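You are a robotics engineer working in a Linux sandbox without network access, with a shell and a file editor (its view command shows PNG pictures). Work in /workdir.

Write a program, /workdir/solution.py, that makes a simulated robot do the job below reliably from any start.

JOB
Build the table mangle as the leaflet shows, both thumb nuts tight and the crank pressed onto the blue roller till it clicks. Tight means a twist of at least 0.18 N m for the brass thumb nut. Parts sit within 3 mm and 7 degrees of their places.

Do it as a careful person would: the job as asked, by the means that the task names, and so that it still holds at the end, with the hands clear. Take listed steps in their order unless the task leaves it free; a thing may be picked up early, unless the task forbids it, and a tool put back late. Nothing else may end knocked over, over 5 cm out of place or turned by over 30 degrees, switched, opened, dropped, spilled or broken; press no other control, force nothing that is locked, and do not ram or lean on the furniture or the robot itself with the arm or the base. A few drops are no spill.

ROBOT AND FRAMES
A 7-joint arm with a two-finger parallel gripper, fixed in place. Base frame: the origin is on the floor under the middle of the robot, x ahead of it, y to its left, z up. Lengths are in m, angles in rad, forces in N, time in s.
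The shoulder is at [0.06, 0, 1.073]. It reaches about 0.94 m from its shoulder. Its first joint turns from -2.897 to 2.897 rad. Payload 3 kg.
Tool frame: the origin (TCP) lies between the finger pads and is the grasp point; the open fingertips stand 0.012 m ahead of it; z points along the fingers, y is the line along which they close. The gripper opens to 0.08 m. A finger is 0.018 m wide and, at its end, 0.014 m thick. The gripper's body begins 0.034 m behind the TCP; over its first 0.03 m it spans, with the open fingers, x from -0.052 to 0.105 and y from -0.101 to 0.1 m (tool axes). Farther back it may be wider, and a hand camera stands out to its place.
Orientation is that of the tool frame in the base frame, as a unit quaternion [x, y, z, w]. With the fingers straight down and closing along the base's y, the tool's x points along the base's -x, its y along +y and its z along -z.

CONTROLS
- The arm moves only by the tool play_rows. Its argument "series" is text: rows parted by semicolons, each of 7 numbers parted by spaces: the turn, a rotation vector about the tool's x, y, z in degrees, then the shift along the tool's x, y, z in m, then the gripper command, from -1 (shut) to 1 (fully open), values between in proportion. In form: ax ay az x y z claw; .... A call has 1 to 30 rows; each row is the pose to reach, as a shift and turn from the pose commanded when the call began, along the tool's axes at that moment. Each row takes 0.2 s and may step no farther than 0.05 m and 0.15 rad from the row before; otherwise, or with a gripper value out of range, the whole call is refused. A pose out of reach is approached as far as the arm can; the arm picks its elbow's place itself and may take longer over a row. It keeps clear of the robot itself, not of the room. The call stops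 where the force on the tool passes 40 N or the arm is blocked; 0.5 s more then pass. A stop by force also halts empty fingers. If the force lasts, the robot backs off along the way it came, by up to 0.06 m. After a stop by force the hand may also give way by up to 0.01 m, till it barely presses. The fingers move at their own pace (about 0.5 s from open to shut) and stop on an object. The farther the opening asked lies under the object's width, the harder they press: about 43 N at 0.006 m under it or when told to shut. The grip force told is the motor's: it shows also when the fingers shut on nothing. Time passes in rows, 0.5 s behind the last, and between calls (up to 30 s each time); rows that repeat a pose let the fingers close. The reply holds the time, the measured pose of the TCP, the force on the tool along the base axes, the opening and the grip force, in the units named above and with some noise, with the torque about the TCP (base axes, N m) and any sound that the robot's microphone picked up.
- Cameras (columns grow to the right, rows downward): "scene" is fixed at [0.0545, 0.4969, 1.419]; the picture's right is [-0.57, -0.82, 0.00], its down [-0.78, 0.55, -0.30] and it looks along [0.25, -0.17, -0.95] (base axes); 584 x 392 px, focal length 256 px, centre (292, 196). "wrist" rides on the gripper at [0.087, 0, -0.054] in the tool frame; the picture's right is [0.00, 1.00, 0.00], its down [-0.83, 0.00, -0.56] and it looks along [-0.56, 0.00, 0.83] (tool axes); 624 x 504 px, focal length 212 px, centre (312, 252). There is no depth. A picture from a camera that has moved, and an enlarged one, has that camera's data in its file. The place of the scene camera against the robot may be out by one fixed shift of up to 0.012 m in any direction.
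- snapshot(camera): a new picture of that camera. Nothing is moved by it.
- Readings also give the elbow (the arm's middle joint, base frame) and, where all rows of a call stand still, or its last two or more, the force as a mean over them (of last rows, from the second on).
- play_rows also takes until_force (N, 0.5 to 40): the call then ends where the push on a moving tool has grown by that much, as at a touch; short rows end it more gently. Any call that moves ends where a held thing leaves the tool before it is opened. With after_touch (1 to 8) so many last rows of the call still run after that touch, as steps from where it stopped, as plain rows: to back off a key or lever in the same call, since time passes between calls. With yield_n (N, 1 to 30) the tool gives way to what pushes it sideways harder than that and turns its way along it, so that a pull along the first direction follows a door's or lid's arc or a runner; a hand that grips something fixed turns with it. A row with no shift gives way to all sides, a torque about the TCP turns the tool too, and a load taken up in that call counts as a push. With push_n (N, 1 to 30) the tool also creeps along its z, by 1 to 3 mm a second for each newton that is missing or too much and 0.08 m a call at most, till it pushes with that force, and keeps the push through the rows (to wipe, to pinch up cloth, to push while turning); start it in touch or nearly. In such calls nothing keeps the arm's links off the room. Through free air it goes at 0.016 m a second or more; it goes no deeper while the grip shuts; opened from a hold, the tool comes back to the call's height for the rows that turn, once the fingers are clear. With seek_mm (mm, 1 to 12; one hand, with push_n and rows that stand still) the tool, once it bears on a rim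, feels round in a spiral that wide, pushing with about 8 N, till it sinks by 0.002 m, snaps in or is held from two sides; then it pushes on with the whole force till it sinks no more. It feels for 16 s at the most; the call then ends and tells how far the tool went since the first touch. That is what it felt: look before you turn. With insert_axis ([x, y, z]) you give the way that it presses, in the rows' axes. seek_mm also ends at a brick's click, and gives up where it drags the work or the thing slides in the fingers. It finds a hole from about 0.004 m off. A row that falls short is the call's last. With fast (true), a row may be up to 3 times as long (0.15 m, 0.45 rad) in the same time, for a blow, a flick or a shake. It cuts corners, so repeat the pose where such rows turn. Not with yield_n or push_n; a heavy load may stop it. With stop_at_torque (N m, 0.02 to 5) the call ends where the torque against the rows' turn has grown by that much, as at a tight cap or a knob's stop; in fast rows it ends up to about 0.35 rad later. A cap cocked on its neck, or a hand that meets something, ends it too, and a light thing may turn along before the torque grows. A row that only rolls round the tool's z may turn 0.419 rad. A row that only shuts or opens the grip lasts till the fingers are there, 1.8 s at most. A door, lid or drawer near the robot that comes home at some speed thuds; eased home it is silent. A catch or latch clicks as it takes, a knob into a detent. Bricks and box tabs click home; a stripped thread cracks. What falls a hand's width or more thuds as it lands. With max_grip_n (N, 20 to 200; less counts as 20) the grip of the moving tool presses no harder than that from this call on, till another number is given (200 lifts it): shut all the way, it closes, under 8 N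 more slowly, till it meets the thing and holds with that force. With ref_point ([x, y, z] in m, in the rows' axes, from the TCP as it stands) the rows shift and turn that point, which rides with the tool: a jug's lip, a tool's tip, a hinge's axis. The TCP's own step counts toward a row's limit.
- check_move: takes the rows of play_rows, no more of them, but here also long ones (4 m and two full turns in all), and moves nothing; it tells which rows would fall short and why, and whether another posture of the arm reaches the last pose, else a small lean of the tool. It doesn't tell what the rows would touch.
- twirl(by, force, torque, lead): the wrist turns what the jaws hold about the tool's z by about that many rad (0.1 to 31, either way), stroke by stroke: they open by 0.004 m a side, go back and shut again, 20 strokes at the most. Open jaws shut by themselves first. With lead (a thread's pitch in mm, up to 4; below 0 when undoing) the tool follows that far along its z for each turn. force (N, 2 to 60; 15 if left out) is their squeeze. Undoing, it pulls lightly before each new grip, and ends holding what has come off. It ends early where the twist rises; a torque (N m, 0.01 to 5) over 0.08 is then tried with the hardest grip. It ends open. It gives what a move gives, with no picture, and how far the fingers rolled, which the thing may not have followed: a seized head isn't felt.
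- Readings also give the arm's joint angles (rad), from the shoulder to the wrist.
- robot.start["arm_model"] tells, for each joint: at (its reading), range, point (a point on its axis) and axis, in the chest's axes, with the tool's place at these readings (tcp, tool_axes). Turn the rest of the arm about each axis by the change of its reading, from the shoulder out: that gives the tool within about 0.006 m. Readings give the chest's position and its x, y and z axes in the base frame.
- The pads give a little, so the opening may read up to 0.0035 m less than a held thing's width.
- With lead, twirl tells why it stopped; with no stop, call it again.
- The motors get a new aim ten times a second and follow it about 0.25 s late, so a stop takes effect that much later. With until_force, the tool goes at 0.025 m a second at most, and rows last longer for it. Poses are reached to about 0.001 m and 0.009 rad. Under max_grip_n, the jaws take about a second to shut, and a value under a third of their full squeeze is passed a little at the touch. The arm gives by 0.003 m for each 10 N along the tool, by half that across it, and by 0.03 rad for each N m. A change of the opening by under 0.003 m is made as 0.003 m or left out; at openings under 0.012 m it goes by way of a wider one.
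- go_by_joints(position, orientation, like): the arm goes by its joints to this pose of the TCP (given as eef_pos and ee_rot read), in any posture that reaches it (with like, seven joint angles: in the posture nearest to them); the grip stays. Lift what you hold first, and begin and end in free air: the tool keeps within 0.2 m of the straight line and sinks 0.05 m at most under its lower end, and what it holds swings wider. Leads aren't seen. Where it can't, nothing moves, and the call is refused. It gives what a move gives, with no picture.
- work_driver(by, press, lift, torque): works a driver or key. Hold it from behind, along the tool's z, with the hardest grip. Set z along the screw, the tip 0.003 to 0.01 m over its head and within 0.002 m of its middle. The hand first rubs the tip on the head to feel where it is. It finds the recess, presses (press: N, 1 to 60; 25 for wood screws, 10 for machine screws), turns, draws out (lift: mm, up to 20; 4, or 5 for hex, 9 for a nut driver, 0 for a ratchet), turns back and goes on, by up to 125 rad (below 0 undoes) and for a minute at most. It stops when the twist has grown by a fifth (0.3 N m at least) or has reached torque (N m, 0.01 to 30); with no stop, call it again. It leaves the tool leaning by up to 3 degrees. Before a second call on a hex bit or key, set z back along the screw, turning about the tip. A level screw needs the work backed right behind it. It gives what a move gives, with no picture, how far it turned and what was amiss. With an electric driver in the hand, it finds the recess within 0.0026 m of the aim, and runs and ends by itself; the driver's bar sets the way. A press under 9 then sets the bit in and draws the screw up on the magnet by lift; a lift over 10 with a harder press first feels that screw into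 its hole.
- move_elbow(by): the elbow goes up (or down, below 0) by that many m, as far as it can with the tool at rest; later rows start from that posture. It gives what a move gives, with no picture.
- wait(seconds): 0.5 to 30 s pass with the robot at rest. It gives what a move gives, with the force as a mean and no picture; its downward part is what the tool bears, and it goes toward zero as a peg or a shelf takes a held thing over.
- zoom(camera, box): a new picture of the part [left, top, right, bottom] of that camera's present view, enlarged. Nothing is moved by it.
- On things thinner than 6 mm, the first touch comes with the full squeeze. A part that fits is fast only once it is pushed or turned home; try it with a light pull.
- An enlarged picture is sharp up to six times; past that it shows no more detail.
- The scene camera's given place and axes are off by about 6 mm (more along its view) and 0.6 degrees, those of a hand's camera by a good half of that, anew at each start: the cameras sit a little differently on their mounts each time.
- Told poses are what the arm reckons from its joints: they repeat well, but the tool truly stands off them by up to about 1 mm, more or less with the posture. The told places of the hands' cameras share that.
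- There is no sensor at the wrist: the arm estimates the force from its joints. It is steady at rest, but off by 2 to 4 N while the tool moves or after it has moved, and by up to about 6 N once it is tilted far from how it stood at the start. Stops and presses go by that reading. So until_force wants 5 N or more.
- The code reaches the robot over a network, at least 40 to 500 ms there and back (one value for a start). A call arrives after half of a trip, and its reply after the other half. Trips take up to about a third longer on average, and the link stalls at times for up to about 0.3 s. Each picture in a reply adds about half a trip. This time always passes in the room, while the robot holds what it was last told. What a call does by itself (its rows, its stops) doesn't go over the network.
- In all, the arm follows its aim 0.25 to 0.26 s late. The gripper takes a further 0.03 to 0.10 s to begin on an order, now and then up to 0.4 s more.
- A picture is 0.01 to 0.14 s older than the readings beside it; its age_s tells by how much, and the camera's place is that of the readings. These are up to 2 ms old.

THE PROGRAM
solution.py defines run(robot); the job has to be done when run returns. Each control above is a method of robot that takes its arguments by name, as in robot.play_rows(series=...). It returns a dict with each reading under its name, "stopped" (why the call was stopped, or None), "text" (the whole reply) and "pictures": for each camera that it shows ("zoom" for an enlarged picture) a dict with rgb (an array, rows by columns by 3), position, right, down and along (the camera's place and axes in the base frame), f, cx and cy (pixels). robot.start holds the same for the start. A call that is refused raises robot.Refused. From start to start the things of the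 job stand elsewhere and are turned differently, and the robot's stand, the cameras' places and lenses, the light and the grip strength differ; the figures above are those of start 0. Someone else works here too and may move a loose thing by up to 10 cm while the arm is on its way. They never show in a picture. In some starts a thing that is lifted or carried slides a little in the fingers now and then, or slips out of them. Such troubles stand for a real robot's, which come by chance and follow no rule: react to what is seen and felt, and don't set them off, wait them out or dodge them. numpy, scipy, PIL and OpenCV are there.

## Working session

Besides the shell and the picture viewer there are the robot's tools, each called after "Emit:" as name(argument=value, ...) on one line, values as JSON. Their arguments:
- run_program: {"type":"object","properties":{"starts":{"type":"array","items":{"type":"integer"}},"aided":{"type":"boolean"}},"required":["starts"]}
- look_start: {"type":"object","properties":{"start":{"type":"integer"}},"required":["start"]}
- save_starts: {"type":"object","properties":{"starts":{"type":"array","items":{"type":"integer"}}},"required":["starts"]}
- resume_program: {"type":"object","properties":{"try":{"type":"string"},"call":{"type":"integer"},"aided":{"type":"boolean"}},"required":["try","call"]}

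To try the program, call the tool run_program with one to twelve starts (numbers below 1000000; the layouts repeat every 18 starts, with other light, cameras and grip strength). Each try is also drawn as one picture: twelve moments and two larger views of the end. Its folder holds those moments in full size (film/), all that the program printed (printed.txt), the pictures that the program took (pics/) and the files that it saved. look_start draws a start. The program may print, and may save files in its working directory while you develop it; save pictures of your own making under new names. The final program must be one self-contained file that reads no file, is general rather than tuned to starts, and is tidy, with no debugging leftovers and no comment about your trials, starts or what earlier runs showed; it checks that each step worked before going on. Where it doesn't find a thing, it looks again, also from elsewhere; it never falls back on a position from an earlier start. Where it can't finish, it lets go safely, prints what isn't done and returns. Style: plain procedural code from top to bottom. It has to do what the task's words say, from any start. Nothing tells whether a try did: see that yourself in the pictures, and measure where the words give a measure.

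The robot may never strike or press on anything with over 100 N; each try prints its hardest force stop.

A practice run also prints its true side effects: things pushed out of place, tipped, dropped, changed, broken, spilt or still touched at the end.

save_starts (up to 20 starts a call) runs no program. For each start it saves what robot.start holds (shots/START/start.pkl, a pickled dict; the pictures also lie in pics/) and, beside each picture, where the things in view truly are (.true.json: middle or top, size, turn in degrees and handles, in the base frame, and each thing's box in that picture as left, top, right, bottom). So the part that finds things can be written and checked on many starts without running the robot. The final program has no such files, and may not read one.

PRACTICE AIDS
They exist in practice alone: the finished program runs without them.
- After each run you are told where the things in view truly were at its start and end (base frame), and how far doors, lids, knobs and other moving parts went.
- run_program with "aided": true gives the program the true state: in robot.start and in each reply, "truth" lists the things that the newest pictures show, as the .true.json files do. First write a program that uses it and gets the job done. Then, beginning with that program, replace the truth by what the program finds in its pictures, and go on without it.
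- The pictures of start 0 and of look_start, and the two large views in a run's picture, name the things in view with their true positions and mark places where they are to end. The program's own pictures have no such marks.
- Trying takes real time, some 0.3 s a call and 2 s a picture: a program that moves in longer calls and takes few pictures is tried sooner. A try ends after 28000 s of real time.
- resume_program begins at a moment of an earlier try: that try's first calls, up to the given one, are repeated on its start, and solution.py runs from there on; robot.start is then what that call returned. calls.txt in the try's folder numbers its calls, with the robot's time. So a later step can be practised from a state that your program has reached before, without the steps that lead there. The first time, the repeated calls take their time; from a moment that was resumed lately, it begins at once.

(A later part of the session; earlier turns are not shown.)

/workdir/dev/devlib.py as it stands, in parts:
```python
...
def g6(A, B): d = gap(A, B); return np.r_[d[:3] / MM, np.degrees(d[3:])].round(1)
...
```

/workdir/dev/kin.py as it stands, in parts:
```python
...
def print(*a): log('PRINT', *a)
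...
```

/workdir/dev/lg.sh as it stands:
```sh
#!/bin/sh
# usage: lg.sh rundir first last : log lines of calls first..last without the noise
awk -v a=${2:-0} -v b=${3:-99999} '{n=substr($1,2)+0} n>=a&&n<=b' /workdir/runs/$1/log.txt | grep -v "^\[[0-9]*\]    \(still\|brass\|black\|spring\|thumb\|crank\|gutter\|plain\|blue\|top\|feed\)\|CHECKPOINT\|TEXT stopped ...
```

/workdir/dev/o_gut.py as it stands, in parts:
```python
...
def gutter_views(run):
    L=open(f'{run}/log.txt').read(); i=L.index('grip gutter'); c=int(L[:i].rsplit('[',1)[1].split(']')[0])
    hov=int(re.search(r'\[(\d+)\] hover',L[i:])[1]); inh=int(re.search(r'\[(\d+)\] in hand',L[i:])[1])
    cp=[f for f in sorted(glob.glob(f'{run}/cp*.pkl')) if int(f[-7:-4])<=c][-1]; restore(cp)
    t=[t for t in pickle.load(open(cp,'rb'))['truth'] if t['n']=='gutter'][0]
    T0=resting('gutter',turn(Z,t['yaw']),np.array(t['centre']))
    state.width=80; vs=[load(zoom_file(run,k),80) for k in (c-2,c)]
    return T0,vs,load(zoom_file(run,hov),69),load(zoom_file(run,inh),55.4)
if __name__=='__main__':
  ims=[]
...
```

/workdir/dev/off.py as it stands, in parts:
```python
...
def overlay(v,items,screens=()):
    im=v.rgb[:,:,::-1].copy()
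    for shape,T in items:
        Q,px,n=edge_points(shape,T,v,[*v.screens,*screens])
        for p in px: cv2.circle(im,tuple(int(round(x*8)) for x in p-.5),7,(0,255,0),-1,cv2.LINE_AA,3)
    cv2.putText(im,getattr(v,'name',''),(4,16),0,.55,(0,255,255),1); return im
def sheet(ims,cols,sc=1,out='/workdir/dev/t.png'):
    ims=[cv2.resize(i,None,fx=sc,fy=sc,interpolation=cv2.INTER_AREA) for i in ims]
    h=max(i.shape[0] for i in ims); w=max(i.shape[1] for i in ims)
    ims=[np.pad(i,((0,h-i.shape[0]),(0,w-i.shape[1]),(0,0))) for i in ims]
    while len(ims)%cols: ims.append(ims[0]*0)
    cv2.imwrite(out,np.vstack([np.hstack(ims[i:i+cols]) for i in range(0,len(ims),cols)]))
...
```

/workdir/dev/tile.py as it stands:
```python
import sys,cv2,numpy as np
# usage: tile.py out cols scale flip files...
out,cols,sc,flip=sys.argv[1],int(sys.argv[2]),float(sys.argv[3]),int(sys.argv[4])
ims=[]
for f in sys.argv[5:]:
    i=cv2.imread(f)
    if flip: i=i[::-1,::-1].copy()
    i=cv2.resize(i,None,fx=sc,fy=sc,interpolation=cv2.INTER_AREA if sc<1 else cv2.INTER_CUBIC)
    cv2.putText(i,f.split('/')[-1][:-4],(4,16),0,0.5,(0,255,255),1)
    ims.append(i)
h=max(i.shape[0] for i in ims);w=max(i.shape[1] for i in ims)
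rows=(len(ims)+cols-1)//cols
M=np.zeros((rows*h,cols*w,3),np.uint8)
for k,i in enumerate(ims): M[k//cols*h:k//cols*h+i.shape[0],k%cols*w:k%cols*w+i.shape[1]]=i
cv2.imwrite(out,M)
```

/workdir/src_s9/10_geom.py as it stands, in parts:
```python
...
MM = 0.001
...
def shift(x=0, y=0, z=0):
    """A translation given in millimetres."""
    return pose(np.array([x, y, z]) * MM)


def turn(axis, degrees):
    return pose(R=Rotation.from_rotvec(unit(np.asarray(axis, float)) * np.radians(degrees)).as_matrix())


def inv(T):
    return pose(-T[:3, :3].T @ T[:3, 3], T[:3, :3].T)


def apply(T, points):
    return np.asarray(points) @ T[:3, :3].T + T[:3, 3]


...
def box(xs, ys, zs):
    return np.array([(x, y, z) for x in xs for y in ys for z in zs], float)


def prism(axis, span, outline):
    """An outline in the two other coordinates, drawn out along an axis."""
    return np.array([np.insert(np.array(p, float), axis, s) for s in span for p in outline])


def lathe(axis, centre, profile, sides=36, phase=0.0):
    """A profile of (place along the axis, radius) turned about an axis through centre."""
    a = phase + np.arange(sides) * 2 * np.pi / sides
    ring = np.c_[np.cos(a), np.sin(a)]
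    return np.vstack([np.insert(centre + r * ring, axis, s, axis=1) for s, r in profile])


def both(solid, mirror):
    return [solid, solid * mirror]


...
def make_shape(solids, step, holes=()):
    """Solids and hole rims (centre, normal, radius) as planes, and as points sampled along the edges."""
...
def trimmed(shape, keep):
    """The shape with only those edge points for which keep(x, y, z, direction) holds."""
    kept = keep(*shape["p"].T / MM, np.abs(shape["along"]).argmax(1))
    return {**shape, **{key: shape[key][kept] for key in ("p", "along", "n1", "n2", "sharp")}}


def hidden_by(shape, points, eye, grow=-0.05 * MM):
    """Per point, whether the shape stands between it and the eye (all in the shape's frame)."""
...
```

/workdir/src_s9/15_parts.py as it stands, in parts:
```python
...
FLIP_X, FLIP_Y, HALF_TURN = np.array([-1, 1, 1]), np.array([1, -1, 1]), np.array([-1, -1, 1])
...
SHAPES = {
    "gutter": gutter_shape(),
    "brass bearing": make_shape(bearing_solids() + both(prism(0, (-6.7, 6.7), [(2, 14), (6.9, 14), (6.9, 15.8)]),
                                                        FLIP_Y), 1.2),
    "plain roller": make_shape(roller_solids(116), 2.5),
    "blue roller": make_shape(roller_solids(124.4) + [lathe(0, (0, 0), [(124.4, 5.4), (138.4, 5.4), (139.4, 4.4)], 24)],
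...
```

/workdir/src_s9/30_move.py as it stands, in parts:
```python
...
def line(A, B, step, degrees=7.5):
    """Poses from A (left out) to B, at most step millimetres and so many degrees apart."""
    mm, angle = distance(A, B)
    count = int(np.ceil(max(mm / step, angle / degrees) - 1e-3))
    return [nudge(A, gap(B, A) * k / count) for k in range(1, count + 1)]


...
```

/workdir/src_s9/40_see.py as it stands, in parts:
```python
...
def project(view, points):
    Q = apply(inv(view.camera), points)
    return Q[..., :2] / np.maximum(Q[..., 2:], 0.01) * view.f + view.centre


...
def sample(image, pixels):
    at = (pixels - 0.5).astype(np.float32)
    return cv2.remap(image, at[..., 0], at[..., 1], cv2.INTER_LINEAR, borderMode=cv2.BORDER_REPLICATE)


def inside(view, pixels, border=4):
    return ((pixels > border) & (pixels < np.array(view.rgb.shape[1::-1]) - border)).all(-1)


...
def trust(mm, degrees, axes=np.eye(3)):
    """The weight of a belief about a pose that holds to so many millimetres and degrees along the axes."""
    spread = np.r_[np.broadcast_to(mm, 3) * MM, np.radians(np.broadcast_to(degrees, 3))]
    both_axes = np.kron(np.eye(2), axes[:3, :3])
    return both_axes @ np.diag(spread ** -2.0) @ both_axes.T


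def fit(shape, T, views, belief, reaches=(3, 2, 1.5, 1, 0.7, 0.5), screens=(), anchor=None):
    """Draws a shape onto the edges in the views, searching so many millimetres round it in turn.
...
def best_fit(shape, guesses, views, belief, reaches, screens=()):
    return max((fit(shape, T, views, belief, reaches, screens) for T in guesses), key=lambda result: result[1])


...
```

View /workdir/dev/t.png

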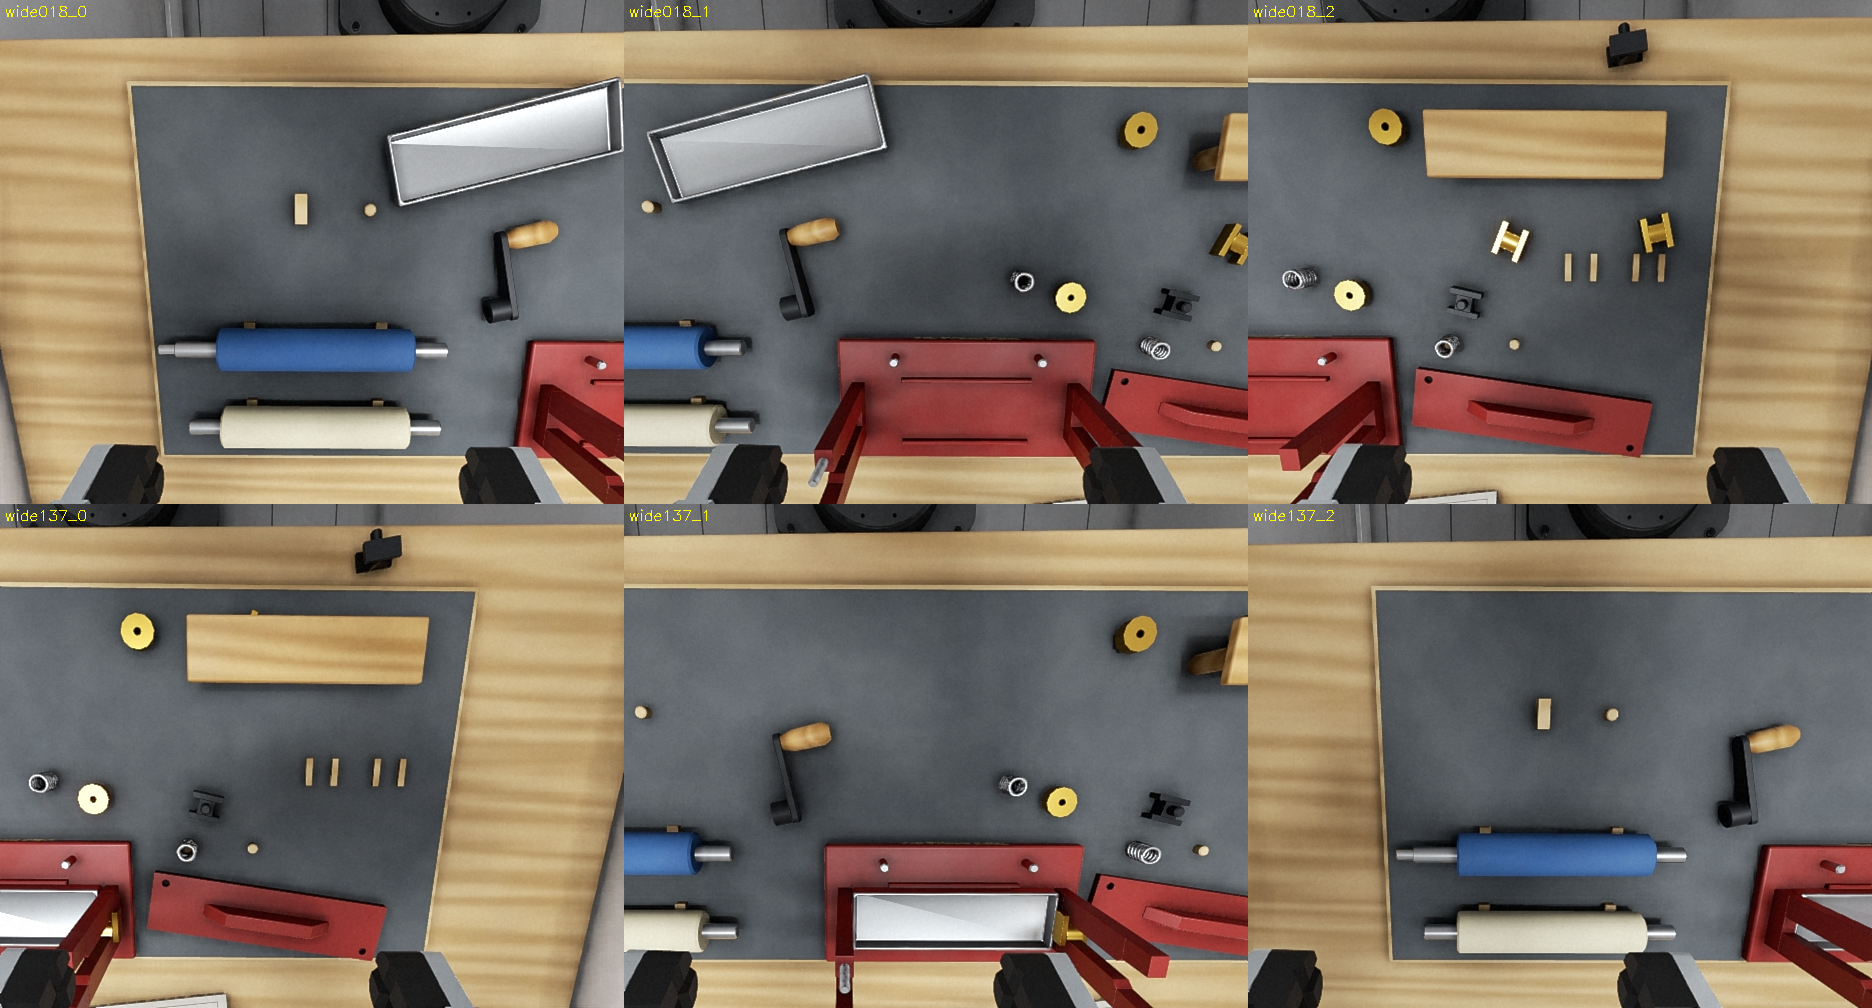

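```bash
cd /workdir && grep -n "TROUBLE\|SITS gutter\|END\|frame in doubt\|whole frame\|put down\|WENT IN\|DETOUR" runs/035_start84/log.txt | cut -c1-200; n=$(grep "TROUBLE the jaws" runs/035_start84/log.txt | head -1 | sed 's/^\[\([0-9]*\)\].*/\1/'); sh dev/lg.sh 035_start84 $((n-12)) $((n+22)) 200
```

```text
80:[88] SITS gutter 0.82 [0.1 0.5 0.7] 1.6 truth [0.7 0.2 0.7] T0 frame [-0.4 -0.5 -0.3]
167:[252] put down black bearing [-109.44 -179.8    29.57] tilt 20 lean 1
218:[331] WENT IN spring 6 [-0.   1.8  0. ] tool x [ 0.  -1.  -0.3]
277:[445] DETOUR [ 1.31  0.85  0.2   1.46 -0.21  0.84  1.58] [-434.61 -125.38   89.53] [-424.69 -187.21   49.36] 8.518131746738433
283:[454] TROUBLE the jaws did not close on the part as they should
286:[456] DETOUR [ 1.31  0.78  0.27  1.76 -0.95  0.67 -3.29] [-425.14 -187.     49.45] [-430.46 -222.79   89.66] 30
296:[470] put down thumb nut [-348.58  -64.88   17.95] tilt -34 lean 41
308:[487] put down thumb nut [-348.85  -64.17   15.05] tilt -28 lean 0
351:[569] DETOUR [ 1.28  0.35  0.14  2.2  -0.1   0.6   0.97] [-309.89 -234.65  134.81] [-352.51 -302.44   46.24] 4.235036312931581
367:[605] SITS gutter 0.92 [-0.8 -0.  -3.5] 2.1 truth [1.4 0.9 0.7] T0 frame [ 0.3  0.1 -0. ]
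381:[659] END ['the gutter may not sit in its place'] cpu 219 t 1415.2
[445] match thumb nut 0.91 [-423. -174.    3.] lean 90 truth thumb nut T90 [ 0.4 -0.1  0.1]
[445] grip thumb nut [ 0.  0. 10.] [0.71 0.71 0.  ] tilt -9 39
[445] DETOUR [ 1.31  0.85  0.2   1.46 -0.21  0.84  1.58] [-434.61 -125.38   89.53] [-424.69 -187.21   49.36] 8.518131746738433
[449] hover fit 0.96 [-0.3  0.3  0.4 -0.5  0.1  0. ]
[451] feel 30.0 left 1.4 F [-0.2 -0.1  0.3] STOP [-0.1 -0.5  1.3 -0.2  0.1  0.1]
[453] gripped w 0.0 of 25.0 F [-5.  -3.7 16. ] [-4.5  0.6 11.6  0.4  0.3  0.3]
[454] TROUBLE the jaws did not close on the part as they should
[456] elbow 0.039 [ 1.31  0.78  0.27  1.76 -0.95  0.67 -3.29] [-0.  -0.2  0.4 -0.2  0.1  0.3]
[456] DETOUR [ 1.31  0.78  0.27  1.76 -0.95  0.67 -3.29] [-425.14 -187.     49.45] [-430.46 -222.79   89.66] 30
[463] match thumb nut 0.92 [-421. -167.    3.] lean 90 truth thumb nut T90 [-0.   0.5  0.3]
[463] grip thumb nut [ 0.  0. 10.] [0.26 0.97 0.  ] tilt 15 39
[465] hover fit 0.79 [ 0.5 -0.6  0.1  0.2  0.1  0.2]
[467] feel 30.0 left -0.6 F [-0.2 -0.2 -0.9] None [-0.2 -0.8 -0.6 -0.1 -0.4 -0.3]
[468] gripped w 23.5 of 25.0 F [ 0.5  0.  -0.5] [-0.3 -0.4 -0.7  0.  -0.2  0.1]
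[469] in hand 0.62/0.68 w 23.5 [-0.6  0.2 -0.3 -0.   0.   0.3] [-1.6  0.   0.1  0.6  0.6 -0.1]
[470] put down thumb nut [-348.58  -64.88   17.95] tilt -34 lean 41
[472] feel 20.0 left 0.3 F [-0.4 -0.1 -0.2] None [-0.  -0.4  0.3  0.  -0.2  0. ]
[475] elbow 0.013 [ 1.58  0.86 -0.38  1.8  -0.98 -0.09  1.36] [-0.1  0.4 -0.3 -0.1 -0.2  0. ]
```

```bash
cd /workdir && awk '$1>=450 && $1<=455' runs/035_start84/replies.txt | sed 's/| elbow.*chest axes: \[\[[^|]*\]\]//' | cut -c1-600; python dev/tile.py dev/t.png 3 0.9 0 runs/035_start84/s449.jpg runs/035_start84/s088.jpg runs/035_start84/s605.jpg
```

```text
450 play_rows {} t: 918.5 | eef_pos: [0.0937, 0.6665, 0.7708] | ee_rot: [0.346, 0.919, 0.128, 0.138] | ft_force: [0.6, 0.5, -1.1] | ft_torque: [-0.18, -0.03, 0.18] | grip_width: 0.0398 | finger_force: 0.0 | joint angles: [0.941, 0.972, 0.74, 1.71, -1.342, 0.93, -3.161] 
451 play_rows {'until_force': 8} t: 921.0 | eef_pos: [0.0998, 0.6746, 0.7444] | ee_rot: [0.346, 0.919, 0.128, 0.138] | ft_force: [-0.2, -0.1, 0.3] | ft_torque: [-0.18, 0.09, 0.17] | grip_width: 0.0398 | finger_force: 0.5 | joint angles: [0.969, 1.038, 0.703, 1.648, -1.368, 0.913, -3.164]  | stopped in row 8: the force on the tool changed by as much as was asked; the commanded pose now lies on the row's line, as far along as the tool got
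452 play_rows {} t: 922.1 | eef_pos: [0.0999, 0.6745, 0.7451] | ee_rot: [0.346, 0.919, 0.128, 0.138] | ft_force: [-0.2, 0.1, -0.5] | ft_torque: [-0.13, 0.02, 0.14] | grip_width: 0.0398 | finger_force: 0.0 | joint angles: [0.969, 1.037, 0.705, 1.649, -1.367, 0.913, -3.163] 
453 play_rows {} t: 923.1 | eef_pos: [0.0957, 0.6755, 0.7547] | ee_rot: [0.345, 0.919, 0.132, 0.136] | ft_force: [-5.0, -3.7, 16.0] | mean force: [-3.17, -2.44, 10.98] | ft_torque: [-0.06, 0.05, 0.07] | grip_width: 0.0 | finger_force: 22.3 | joint angles: [0.967, 1.019, 0.714, 1.66, -1.363, 0.915, -3.163] 
454 play_rows {} t: 925.0 | eef_pos: [0.0957, 0.6755, 0.7551] | ee_rot: [0.345, 0.919, 0.132, 0.136] | ft_force: [-0.2, 0.1, -0.3] | mean force: [-0.23, 0.11, -0.25] | ft_torque: [-0.06, -0.04, 0.13] | grip_width: 0.0391 | finger_force: 0.1 | joint angles: [0.967, 1.018, 0.714, 1.662, -1.361, 0.915, -3.161] 
455 play_rows {} t: 926.6 | eef_pos: [0.0925, 0.6647, 0.7787] | ee_rot: [0.344, 0.92, 0.128, 0.139] | ft_force: [-0.8, 0.0, -0.8] | ft_torque: [-0.12, -0.09, 0.2] | grip_width: 0.0391 | finger_force: 0.1 | joint angles: [0.939, 0.949, 0.742, 1.728, -1.328, 0.929, -3.166] 
```

View /workdir/dev/t.png

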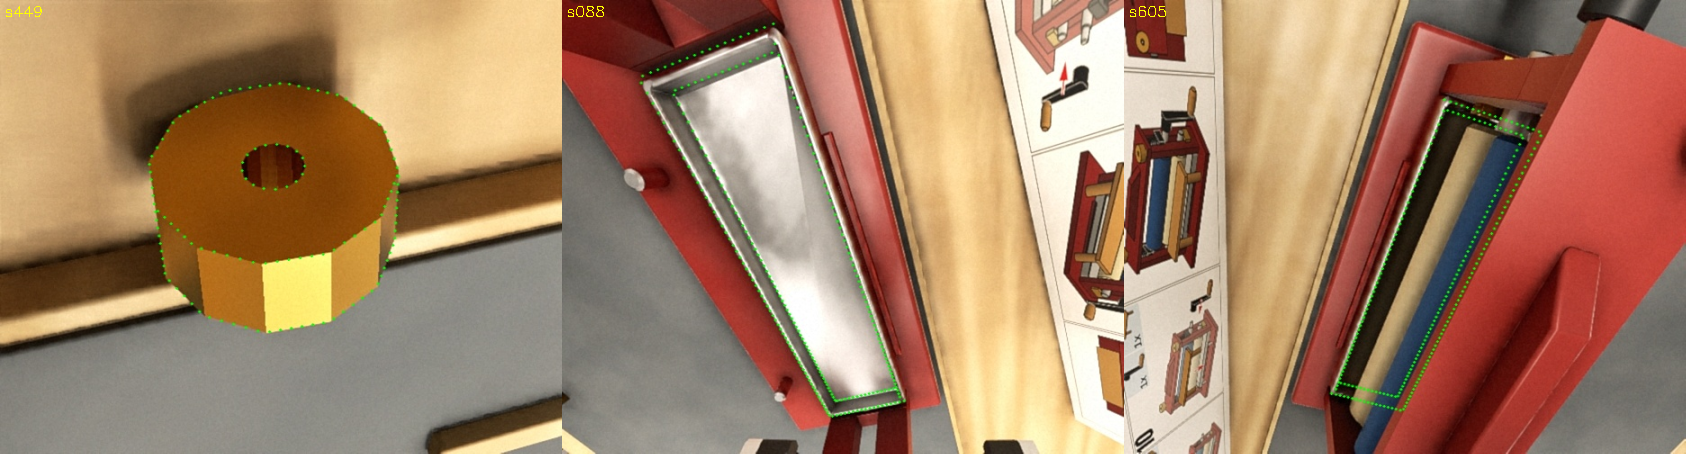

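```bash
cd /workdir && cat > dev/o_gut2.py <<'E'
exec(open('/workdir/dev/o_gut.py').read().split("if __name__")[0])
runs=sorted(glob.glob('runs/03[0-9]_start*'))
ims=[]
for run in runs:
    try: T0,vs,hov,inh=gutter_views(run)
    except Exception as e: print(run,'skip',repr(e)[:60]); continue
    print(run); ims+=[overlay(inh,[])]
sheet(ims[:6],3,1)
E
python dev/o_gut2.py
```

```text
runs/030_start13
runs/030_start14
runs/030_start4
runs/030_start7
runs/031_start13 skip IndexError('list index out of range')
runs/032_start13 skip ValueError('substring not found')
runs/033_start58
runs/033_start61
runs/033_start65
runs/033_start68
runs/034_start58 skip ValueError('substring not found')
runs/035_start72
runs/035_start74
runs/035_start77
runs/035_start82
runs/035_start83
runs/035_start84
```

View /workdir/dev/t.png

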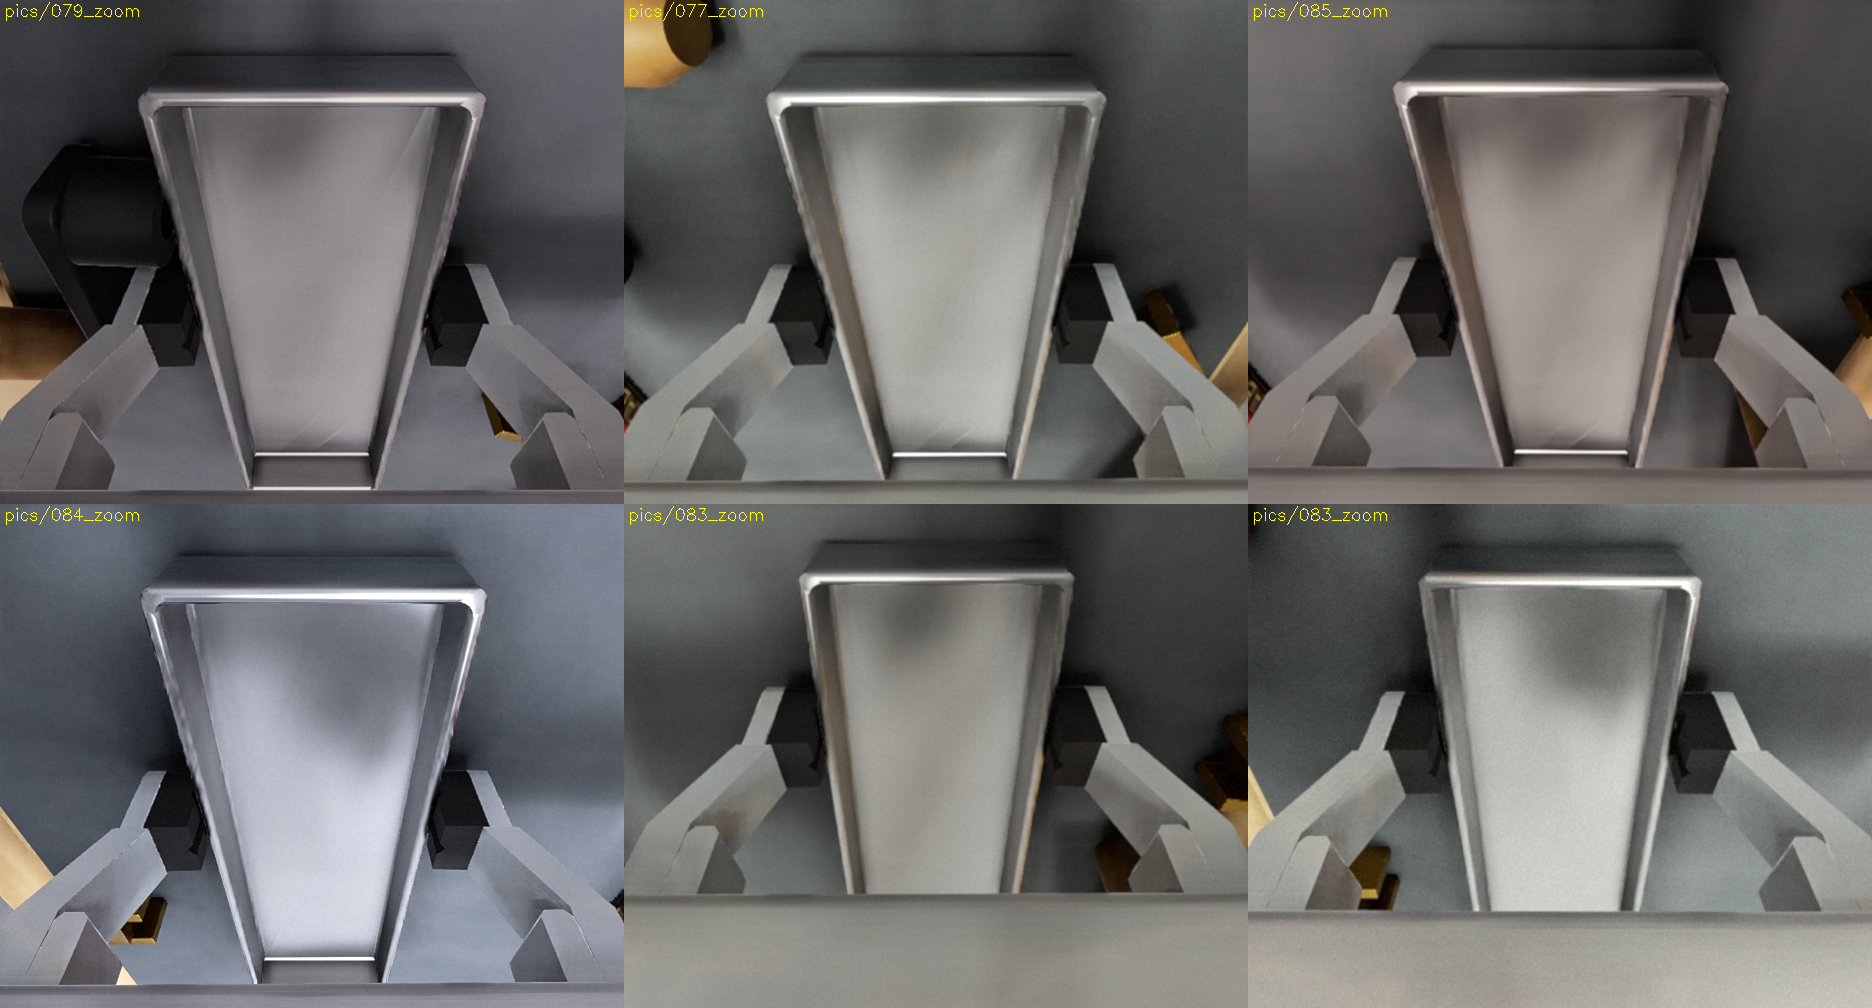

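```bash
cd /workdir && cat > dev/o_gut3.py <<'E'
exec(open('/workdir/dev/o_gut.py').read().split("if __name__")[0])
runs=sorted(glob.glob('runs/03[0-9]_start*')); data=[]
for run in runs:
    try: T0,vs,hov,inh=gutter_views(run)
    except Exception as e: continue
    T=fit(SHAPES['gutter'],T0,vs,trust((6,6,.3),(.1,.1,8)),(3,2,1.5,1,.7))[0]
    data.append([run,T0,T,vs,hov,inh])
def shape_of(cx,cy,cz,r,ix,iy,f,ox,oy):
    s=make_shape([box((-ox,ox),(-oy,oy),(0,f)),*both(box((-ox,ox),(iy,oy),(f,cz)),FLIP_Y),*both(box((ix,ox),(-iy,iy),(f,cz)),FLIP_X),
        *both(lathe(0,(cy,cz),[(-cx,r),(cx,r)],16),FLIP_Y),*both(lathe(1,(cx,cz),[(-cy,r),(cy,r)],16),FLIP_X)],3)
    return trimmed(s,lambda x,y,z,axis:(z>1)&(axis<2)&((z<8)|(np.abs(z-cz)>.01)))
def profile(sel,coord):
    pass
if __name__=='__main__':
  # rectified mean profiles across the rim from each view: where are the edges, as rays in the gutter's frame
  rows=[]
  for run,T0,T,vs,hov,inh in data:
    for k,v in enumerate([*vs,hov,inh]):
        e=apply(inv(T),v.camera[:3,3])/MM
        for ax,half,span in (0,92,15),(1,28,60):
          for s in 1,-1:
            u=np.arange(half-14,half+10,.05); w=np.linspace(-span,span,25)
            G=np.zeros((len(w),len(u),3)); G[...,ax]=s*u; G[...,1-ax]=w[:,None]; G[...,2]=15
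            P=apply(T,G*MM); px=project(v,P); ok=inside(v,px).all(1)
            for sh,pl in v.screens: ok&=~hidden_by(sh,apply(inv(pl),P[:,len(u)//2]),apply(inv(pl),v.camera[:3,3]),3*MM)
            if ok.sum()<8: continue
            pr=np.median(sample(v.rgb.astype(np.float32),px).mean(2)[ok],0)
            rows.append((ax,(s*e[ax]-half)/(e[2]-15),pr,run[-7:],k))
  ims=[]
  for ax in 0,1:
    R=sorted([r for r in rows if r[0]==ax],key=lambda r:r[1]); im=np.repeat(np.array([r[2]/r[2].max()*255 for r in R]),8,0); im=cv2.resize(im,None,fx=1.8,fy=1); im=np.dstack([im]*3).astype(np.uint8).copy()
    for i,r in enumerate(R):
        if i%4==0: cv2.putText(im,'%.2f'%r[1],(2,i*8+10),0,.4,(0,255,255))
    for d in range(-14,10,2): x=int((d+14)*36); cv2.line(im,(x,0),(x,14),(0,255,0)); cv2.putText(im,str((92,28)[ax]+d),(x+2,26),0,.45,(0,255,0))
    ims.append(im)
  sheet(ims,2)
E
python dev/o_gut3.py
```

```text
(no output)
```

View /workdir/dev/t.png

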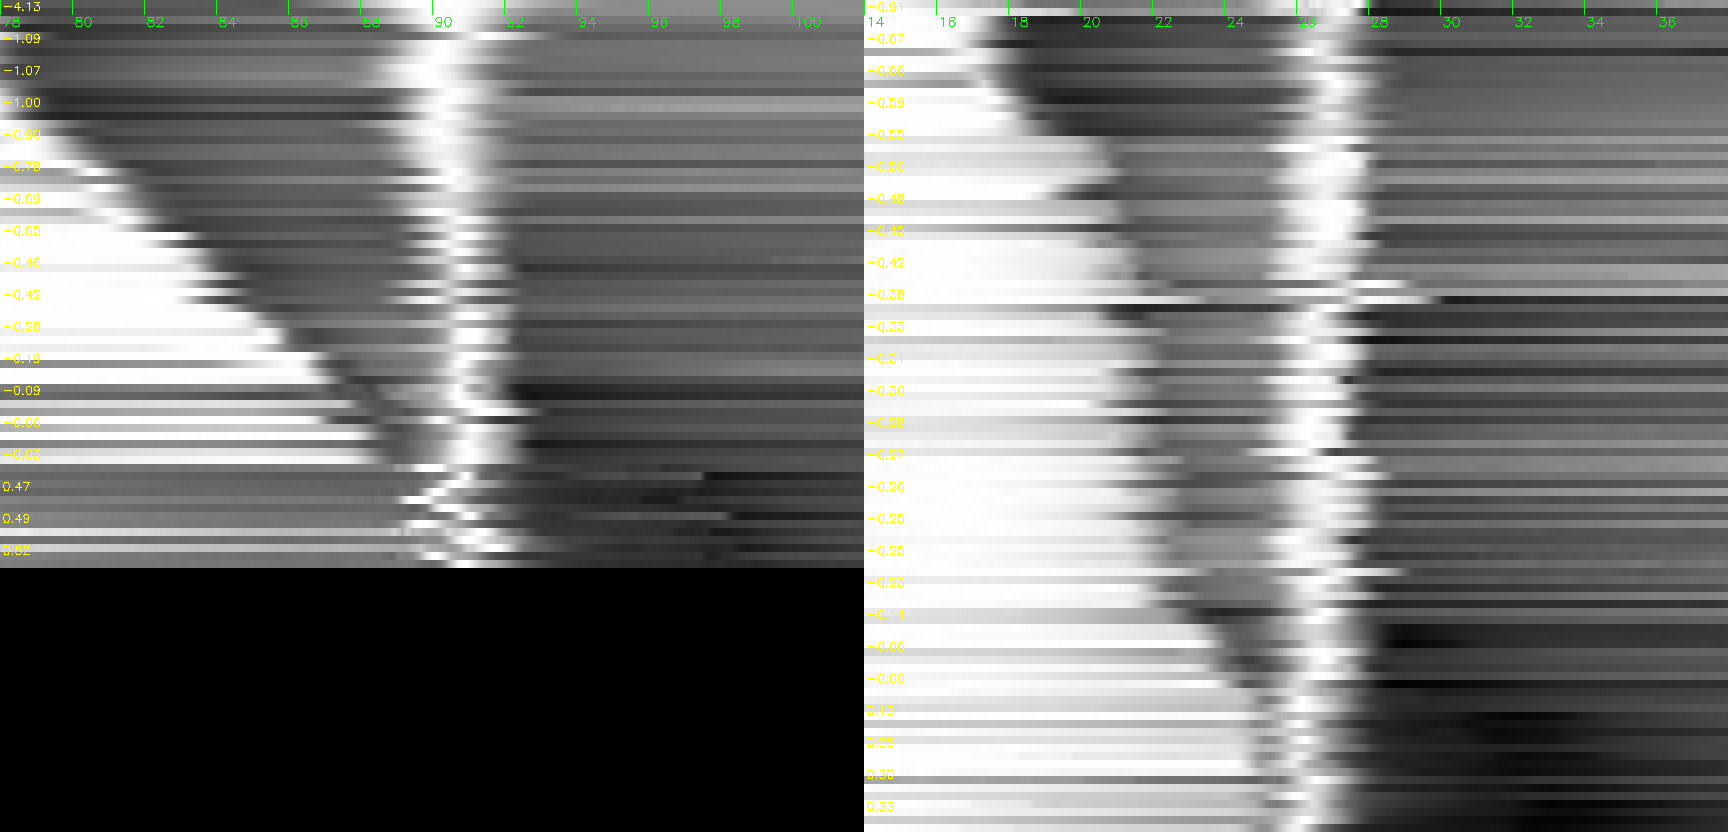

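```bash
cd /workdir && cat > dev/o_gut4.py <<'E'
exec(open('/workdir/dev/o_gut3.py').read().split("if __name__")[0])
def score(shape):
    tot=[]
    for run,T0,T,vs,hov,inh in data:
        T,s,_=fit(shape,T,vs,trust((3,3,.3),(.1,.1,3)),(1.5,1,.7)); tot.append(s)
        for v in hov,inh: tot.append(fit(shape,T,[v],trust((1,1,.5),(.2,.2,1)),(1.5,1,.7,.5))[1]/2)
    return np.sum(tot)/2/len(data)
def report(shape):
    for run,T0,T,vs,hov,inh in data:
        T,s,_=fit(shape,T,vs,trust((6,6,.3),(.1,.1,8)),(3,2,1.5,1,.7))
        side=np.sign(apply(inv(T),inh.tool[:3,3])[0]); T=T@turn(Z,180*(side<0)); T0=T0@turn(Z,180*(side<0))
        Th,sh,_=fit(shape,T,[hov],trust((1.5,1.5,.7),(.5,.5,2)))
        Ti,si,_=fit(shape,T,[inh],trust((1,1,.2),(.2,.2,1)),(2,1.5,1,.7,.5))
        Tf,sf,_=best_fit(shape,[inh.tool@shift(x,0,z)@turn(Y,a)@inv(inh.tool)@T for x in(-3,0,3) for z in (0,3) for a in (-8,0,8)],[inh],trust((2,.2,2),(.6,2,.6),inh.tool),(3,2,1.5,1,.7,.5))
        print(run[-7:],'eye %4d'%(apply(inv(T),inh.camera[:3,3])[0]/MM),'%.2f'%s,g6(inv(T0)@T,np.eye(4))[[0,1,2]],'hov %.2f'%sh,g6(inv(T)@Th,np.eye(4))[[0,2,4]],'inh %.2f'%si,g6(inv(T)@Ti,np.eye(4))[[0,2,4]],'free %.2f'%sf,g6(inv(T)@Tf,np.eye(4))[[0,2,4]])
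print('old',score(SHAPES['gutter'])); report(SHAPES['gutter'])
p=dict(cx=90.6,cy=26.5,cz=14.7,r=1.35,ix=89.6,iy=25.5,f=3.5,ox=91.6,oy=27.5)
best=score(shape_of(**p)); print(best)
for st in .4,.2:
  for k in p:
    for s in 1,-1:
        while True:
            q=dict(p); q[k]+=s*st
            try: sc=score(shape_of(**q))
            except Exception: break
            if sc>best+.0005: best,p=sc,q
            else: break
  print(best,{k:round(v,2) for k,v in p.items()},flush=True)
report(shape_of(**p))
E
time python dev/o_gut4.py
```

```text
Traceback (most recent call last):
  File "/workdir/dev/o_gut4.py", line 1, in <module>
    exec(open('/workdir/dev/o_gut3.py').read().split("if __name__")[0])
    ~~~~^^^^^^^^^^^^^^^^^^^^^^^^^^^^^^^^^^^^^^^^^^^^^^^^^^^^^^^^^^^^^^^
  File "<string>", line 1
    exec(open('/workdir/dev/o_gut.py').read().split("
                                                    ^
SyntaxError: unterminated string literal (detected at line 1)

real	0m0.036s
user	0m0.027s
sys	0m0.008s
```

```bash
cd /workdir && sed -i '1s/.*/exec(open("\/workdir\/dev\/o_gut3.py").read().rsplit("if __name__",1)[0])/' dev/o_gut4.py && time python dev/o_gut4.py
```

```text
old 0.8246150761468783
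start13 eye  121 0.91 [ 0.82 -0.61 -0.04] hov 0.83 [ 1.04 -0.12  0.26] inh 0.58 [0.2  0.23 0.09] free 0.65 [0.93 0.43 0.14]
start14 eye  121 0.93 [ 0.9  -0.47  0.41] hov 0.87 [ 0.87 -0.16  0.31] inh 0.64 [0.58 0.38 0.05] free 0.70 [2.39 0.73 0.2 ]
_start4 eye  120 0.91 [-0.72  0.32  0.07] hov 0.93 [1.44 0.03 0.16] inh 0.57 [0.44 0.35 0.01] free 0.72 [1.6  0.68 0.03]
_start7 eye  116 0.95 [ 0.36 -0.89  0.34] hov 0.86 [ 0.71 -0.44  0.09] inh 0.68 [ 0.23  0.01 -0.03] free 0.75 [2.23 0.19 0.24]
start58 eye  131 0.95 [0.11 0.4  0.51] hov 0.96 [ 1.65 -0.13  0.08] inh 0.66 [0.58 0.16 0.02] free 0.77 [1.48 0.56 0.3 ]
start61 eye  127 0.96 [-0.12  0.12  0.93] hov 0.91 [ 0.89 -0.82  0.57] inh 0.71 [ 0.79 -0.01  0.1 ] free 0.71 [3.3  0.25 0.42]
start65 eye  129 0.88 [ 0.13 -0.1   0.41] hov 0.81 [ 1.05  0.14 -0.11] inh 0.65 [ 0.82  0.19 -0.08] free 0.79 [1.3  0.68 0.99]
start68 eye  126 0.93 [-1.14 -0.31  0.29] hov 0.96 [ 0.64 -0.07  0.05] inh 0.32 [-0.02 -0.17  0.17] free 0.62 [ 0.55 -2.59  0.14]
start72 eye  -51 0.89 [-0.44 -0.48  1.01] hov 0.89 [ 1.78 -0.85 -0.1 ] inh 0.65 [ 0.74  0.05 -0.09] free 0.66 [ 3.14 -2.04 -0.01]
start74 eye  126 0.86 [0.62 1.1  0.35] hov 0.95 [ 1.04 -0.42  0.46] inh 0.63 [ 0.37  0.2  -0.03] free 0.78 [2.88 1.09 0.65]
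start77 eye  120 0.84 [-0.26  1.35  0.61] hov 0.84 [-0.64 -0.69  0.45] inh 0.61 [ 0.9  -0.02  0.16] free 0.81 [ 2.62  0.09 -0.08]
start82 eye  126 0.91 [0.15 0.76 0.04] hov 0.92 [-0.03  0.08  0.13] inh 0.63 [1.01 0.3  0.02] free 0.73 [1.06 1.38 2.16]
start83 eye  123 0.90 [0.34 0.85 0.38] hov 0.84 [ 0.32 -0.29  0.38] inh 0.76 [ 0.29 -0.02 -0.01] free 0.75 [ 0.79 -0.01 -0.43]
start84 eye  124 0.89 [-0.87 -0.07  0.66] hov 0.75 [ 0.89 -0.18  0.35] inh 0.57 [1.01 0.14 0.04] free 0.66 [1.84 0.65 0.35]
0.5782489439984625
0.7108878878857073 {'cx': 90.6, 'cy': 27.3, 'cz': 14.3, 'r': 1.35, 'ix': 88.4, 'iy': 25.1, 'f': 4.3, 'ox': 92.4, 'oy': 27.5}
0.7116411543115998 {'cx': 90.6, 'cy': 27.3, 'cz': 14.3, 'r': 1.35, 'ix': 88.4, 'iy': 25.1, 'f': 4.1, 'ox': 92.4, 'oy': 27.5}
start13 eye  121 0.55 [ 0.78 -1.09 -0.12] hov 0.79 [-0.65 -2.45  0.6 ] inh 0.79 [-0.3  -0.66  0.11] free 0.80 [ 1.43 -1.11 -0.11]
start14 eye  121 0.90 [ 0.9  -1.63  0.51] hov 0.62 [0.53 0.26 0.02] inh 0.51 [-0.39 -0.56 -0.09] free 0.81 [-0.99 -1.2   0.11]
_start4 eye  120 0.91 [-0.69 -0.9   0.23] hov 0.65 [0.75 0.19 0.21] inh 0.52 [ 0.58 -0.55 -0.3 ] free 0.83 [ 0.21 -1.53 -0.2 ]
_start7 eye  116 0.66 [ 0.32 -1.01 -0.04] hov 0.73 [-1.   -2.48  0.65] inh 0.72 [-0.61 -0.78  0.1 ] free 0.82 [ 1.18 -1.36 -0.2 ]
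start58 eye  131 0.72 [ 0.07  1.02 -0.4 ] hov 0.83 [-0.55 -2.29  0.67] inh 0.75 [ 0.06 -0.43  0.06] free 0.78 [ 0.24 -1.05 -0.43]
start61 eye  127 0.77 [-0.14  1.15  0.82] hov 0.65 [ 0.73 -0.47  0.11] inh 0.62 [ 0.78 -0.14  0.13] free 0.90 [ 0.19 -2.34 -0.28]
start65 eye  129 0.85 [0.08 0.88 0.38] hov 0.62 [-1.04 -1.95  0.77] inh 0.71 [-0.46 -0.69  0.22] free 0.95 [ 2.28 -1.79 -0.32]
start68 eye  126 0.88 [-1.2  -1.35  0.37] hov 0.82 [-1.46 -2.94  0.81] inh 0.72 [-0.71 -0.68  0.2 ] free 0.89 [ 0.88 -1.56 -0.08]
start72 eye  -52 0.85 [-0.29 -1.18  0.74] hov 0.65 [ 0.51 -0.42 -0.16] inh 0.53 [ 0.76 -0.39 -0.08] free 0.84 [ 4.52 -2.58  0.18]
start74 eye  126 0.62 [ 0.23  0.33 -0.71] hov 0.72 [-0.29 -1.59  0.99] inh 0.85 [ 0.07 -0.23  0.27] free 0.90 [ 0.72 -0.08  1.55]
start77 eye  120 0.81 [-0.03  2.13  0.4 ] hov 0.63 [-0.2  -1.76  1.04] inh 0.75 [-0.19 -0.64  0.09] free 0.95 [ 2.25 -1.24 -0.27]
start82 eye  126 0.88 [0.03 1.76 0.05] hov 0.68 [-0.7  -1.95  0.77] inh 0.86 [-0.   -0.5   0.18] free 0.90 [ 1.72 -1.25 -0.29]
start83 eye  123 0.78 [0.5  1.56 0.15] hov 0.67 [-1.46 -2.02  0.74] inh 0.82 [-0.2  -0.77  0.04] free 0.93 [ 1.75 -1.37 -0.36]
start84 eye  124 0.80 [-0.61  0.84  0.52] hov 0.71 [-1.07 -2.24  0.76] inh 0.68 [-0.17 -0.72  0.12] free 0.95 [ 0.47 -1.49 -0.29]
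real	0m33.682s
user	0m30.499s
sys	0m0.453s
```

```bash
cd /workdir && python - <<'E'
s=open('dev/o_gut4.py').read()
head=s[:s.index("print('old'")]
open('dev/o_gut5.py','w').write(head+'''
def shape_of(tx,ty,H,ix,iy,f,ox,oy):
    shape=make_shape([box((-ox,ox),(-oy,oy),(0,f)),*both(prism(0,(-ox,ox),[(iy,f),(oy,f),(oy,H),(ty,H)]),FLIP_Y),*both(prism(1,(-oy,oy),[(ix,f),(ox,f),(ox,H),(tx,H)]),FLIP_X)],3)
    shape["sharp"] = shape["p"][:, 2] < 8 * MM
    return trimmed(shape, lambda x, y, z, axis: (z > 1) & (axis < 2))
p=dict(tx=89.5,ty=25.1,H=14.8,ix=88.6,iy=24.2,f=3.5,ox=92,oy=27.9)
best=score(shape_of(**p)); print(best); report(shape_of(**p))
for st in .4,.2:
  for k in p:
    for s in 1,-1:
        while True:
            q=dict(p); q[k]+=s*st
            try: sc=score(shape_of(**q))
            except Exception: break
            if sc>best+.0005: best,p=sc,q
            else: break
  print(best,{k:round(v,2) for k,v in p.items()},flush=True)
report(shape_of(**p))
''')
E
time python dev/o_gut5.py
```

```text
0.8308209881143126
start13 eye  121 0.93 [ 0.82 -0.61 -0.17] hov 0.87 [ 0.19 -0.26  0.21] inh 0.61 [-0.03  0.16  0.13] free 0.64 [1.61 0.41 0.32]
start14 eye  121 0.94 [ 0.91 -0.4   0.29] hov 0.89 [ 0.04 -0.36  0.21] inh 0.62 [-0.27  0.26  0.04] free 0.65 [1.43 0.51 0.23]
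_start4 eye  120 0.93 [-0.71  0.4  -0.04] hov 0.87 [ 0.62 -0.16  0.06] inh 0.56 [0.53 0.24 0.05] free 0.64 [2.24 0.48 0.23]
_start7 eye  116 0.96 [ 0.36 -0.92  0.22] hov 0.80 [-0.18 -0.52  0.13] inh 0.68 [-0.25 -0.11  0.05] free 0.72 [1.33 0.02 0.26]
start58 eye  131 0.97 [0.12 0.44 0.46] hov 0.96 [ 0.86 -0.34 -0.  ] inh 0.65 [0.76 0.1  0.05] free 0.73 [0.58 0.38 0.36]
start61 eye  127 0.98 [-0.15 -0.36  0.47] hov 0.93 [ 0.31 -0.81  0.16] inh 0.64 [0.63 0.01 0.09] free 0.75 [2.36 0.29 0.43]
start65 eye  129 0.95 [ 0.11 -0.14  0.29] hov 0.83 [0.94 0.09 0.1 ] inh 0.61 [ 0.43  0.13 -0.04] free 0.73 [0.76 0.68 0.41]
start68 eye  126 0.91 [-1.12 -0.31  0.2 ] hov 0.93 [-0.17 -0.27 -0.06] inh 0.32 [-0.06 -0.05  0.16] free 0.63 [-0.29 -2.74  0.09]
start72 eye  -51 0.97 [-0.44 -0.21  0.69] hov 0.91 [ 1.98 -0.4   0.14] inh 0.67 [-0.17  0.12  0.06] free 0.69 [2.82 0.1  0.15]
start74 eye  126 0.87 [0.71 1.05 0.3 ] hov 0.93 [ 0.18 -0.53  0.31] inh 0.74 [ 0.37  0.19 -0.  ] free 0.80 [1.84 1.05 0.78]
start77 eye  120 0.85 [-0.28  0.89  0.19] hov 0.91 [ 1.12 -0.28  0.17] inh 0.63 [0.2  0.09 0.05] free 0.73 [ 0.92 -2.65 -0.58]
start82 eye  126 0.90 [0.21 0.97 0.13] hov 0.92 [-0.07 -0.19  0.17] inh 0.68 [ 0.17  0.22 -0.01] free 0.69 [-2.34  2.5   3.64]
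start83 eye  123 0.90 [0.29 0.8  0.29] hov 0.85 [-0.28 -0.74  0.02] inh 0.74 [-0.46 -0.12  0.04] free 0.75 [-0.71 -0.21  0.14]
start84 eye  124 0.91 [-0.84 -0.15  0.48] hov 0.73 [ 1.03 -0.41  0.21] inh 0.52 [ 0.19 -0.05  0.06] free 0.66 [ 0.63 -0.48  0.89]
0.8621839285940495 {'tx': 89.5, 'ty': 25.1, 'H': 13.6, 'ix': 88.2, 'iy': 24.2, 'f': 3.9, 'ox': 92, 'oy': 27.9}
0.877673927941637 {'tx': 90.1, 'ty': 24.7, 'H': 13.6, 'ix': 88.2, 'iy': 24.2, 'f': 4.1, 'ox': 92, 'oy': 27.9}
start13 eye  122 0.91 [ 0.71 -0.59  0.29] hov 0.90 [-0.19  0.11 -0.07] inh 0.83 [ 0.64  0.47 -0.36] free 0.89 [ 0.98  0.76 -0.52]
start14 eye  122 0.93 [ 0.79 -0.39  0.79] hov 0.91 [-0.34 -0.11 -0.08] inh 0.91 [ 0.49  0.5  -0.4 ] free 0.90 [ 0.72  0.7  -0.54]
_start4 eye  120 0.91 [-0.83  0.41  0.46] hov 0.90 [0.08 0.16 0.02] inh 0.85 [ 0.18  0.56 -0.14] free 0.89 [ 2.02  0.84 -0.17]
_start7 eye  116 0.92 [ 0.18 -0.78  0.33] hov 0.88 [-0.5   0.19 -0.07] inh 0.86 [ 0.48  0.39 -0.36] free 0.91 [ 1.37  0.59 -0.37]
start58 eye  131 0.96 [0.27 0.41 0.85] hov 0.97 [-0.1  -0.12 -0.04] inh 0.81 [-0.39  0.16  0.04] free 0.85 [ 0.3   0.62 -0.4 ]
start61 eye  127 0.97 [-0.14 -0.17  1.13] hov 0.85 [-0.24 -0.7  -0.1 ] inh 0.89 [ 0.12  0.14 -0.17] free 0.90 [ 2.25  0.16 -0.37]
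start65 eye  129 0.91 [ 0.15 -0.11  0.74] hov 0.93 [ 0.5   0.44 -0.28] inh 0.86 [ 0.61  0.5  -0.25] free 0.94 [-0.07  0.85 -0.28]
start68 eye  125 0.92 [-0.9  -0.47  0.26] hov 0.92 [ 0.45  0.37 -0.05] inh 0.51 [-0.56 -0.21  0.14] free 0.66 [-1.07 -1.9  -0.18]
start72 eye  -52 0.90 [-0.34 -0.48  1.23] hov 0.82 [ 0.34 -0.39  0.23] inh 0.77 [-0.53 -0.08 -0.05] free 0.87 [5.1  0.68 0.42]
start74 eye  126 0.90 [0.46 1.05 0.55] hov 0.84 [-0.36 -0.28  0.28] inh 0.78 [0.37 0.04 0.07] free 0.84 [0.6  1.51 1.42]
start77 eye  120 0.86 [-0.05  1.09  0.7 ] hov 0.89 [ 0.55  0.56 -0.18] inh 0.80 [-0.19  0.43  0.13] free 0.86 [-0.28  1.01  0.45]
start82 eye  126 0.87 [0.08 0.9  0.43] hov 0.89 [ 0.66  0.29 -0.37] inh 0.74 [ 0.55  0.37 -0.12] free 0.87 [0.81 1.35 0.57]
start83 eye  123 0.90 [0.47 0.84 0.51] hov 0.89 [-0.15  0.1  -0.17] inh 0.83 [0.14 0.41 0.09] free 0.92 [ 1.7   0.94 -0.19]
start84 eye  124 0.90 [-0.69 -0.06  1.04] hov 0.90 [ 0.62 -0.   -0.31] inh 0.84 [0.01 0.3  0.09] free 0.95 [ 0.6   0.72 -0.26]
real	0m20.287s
user	0m18.774s
sys	0m0.381s
```

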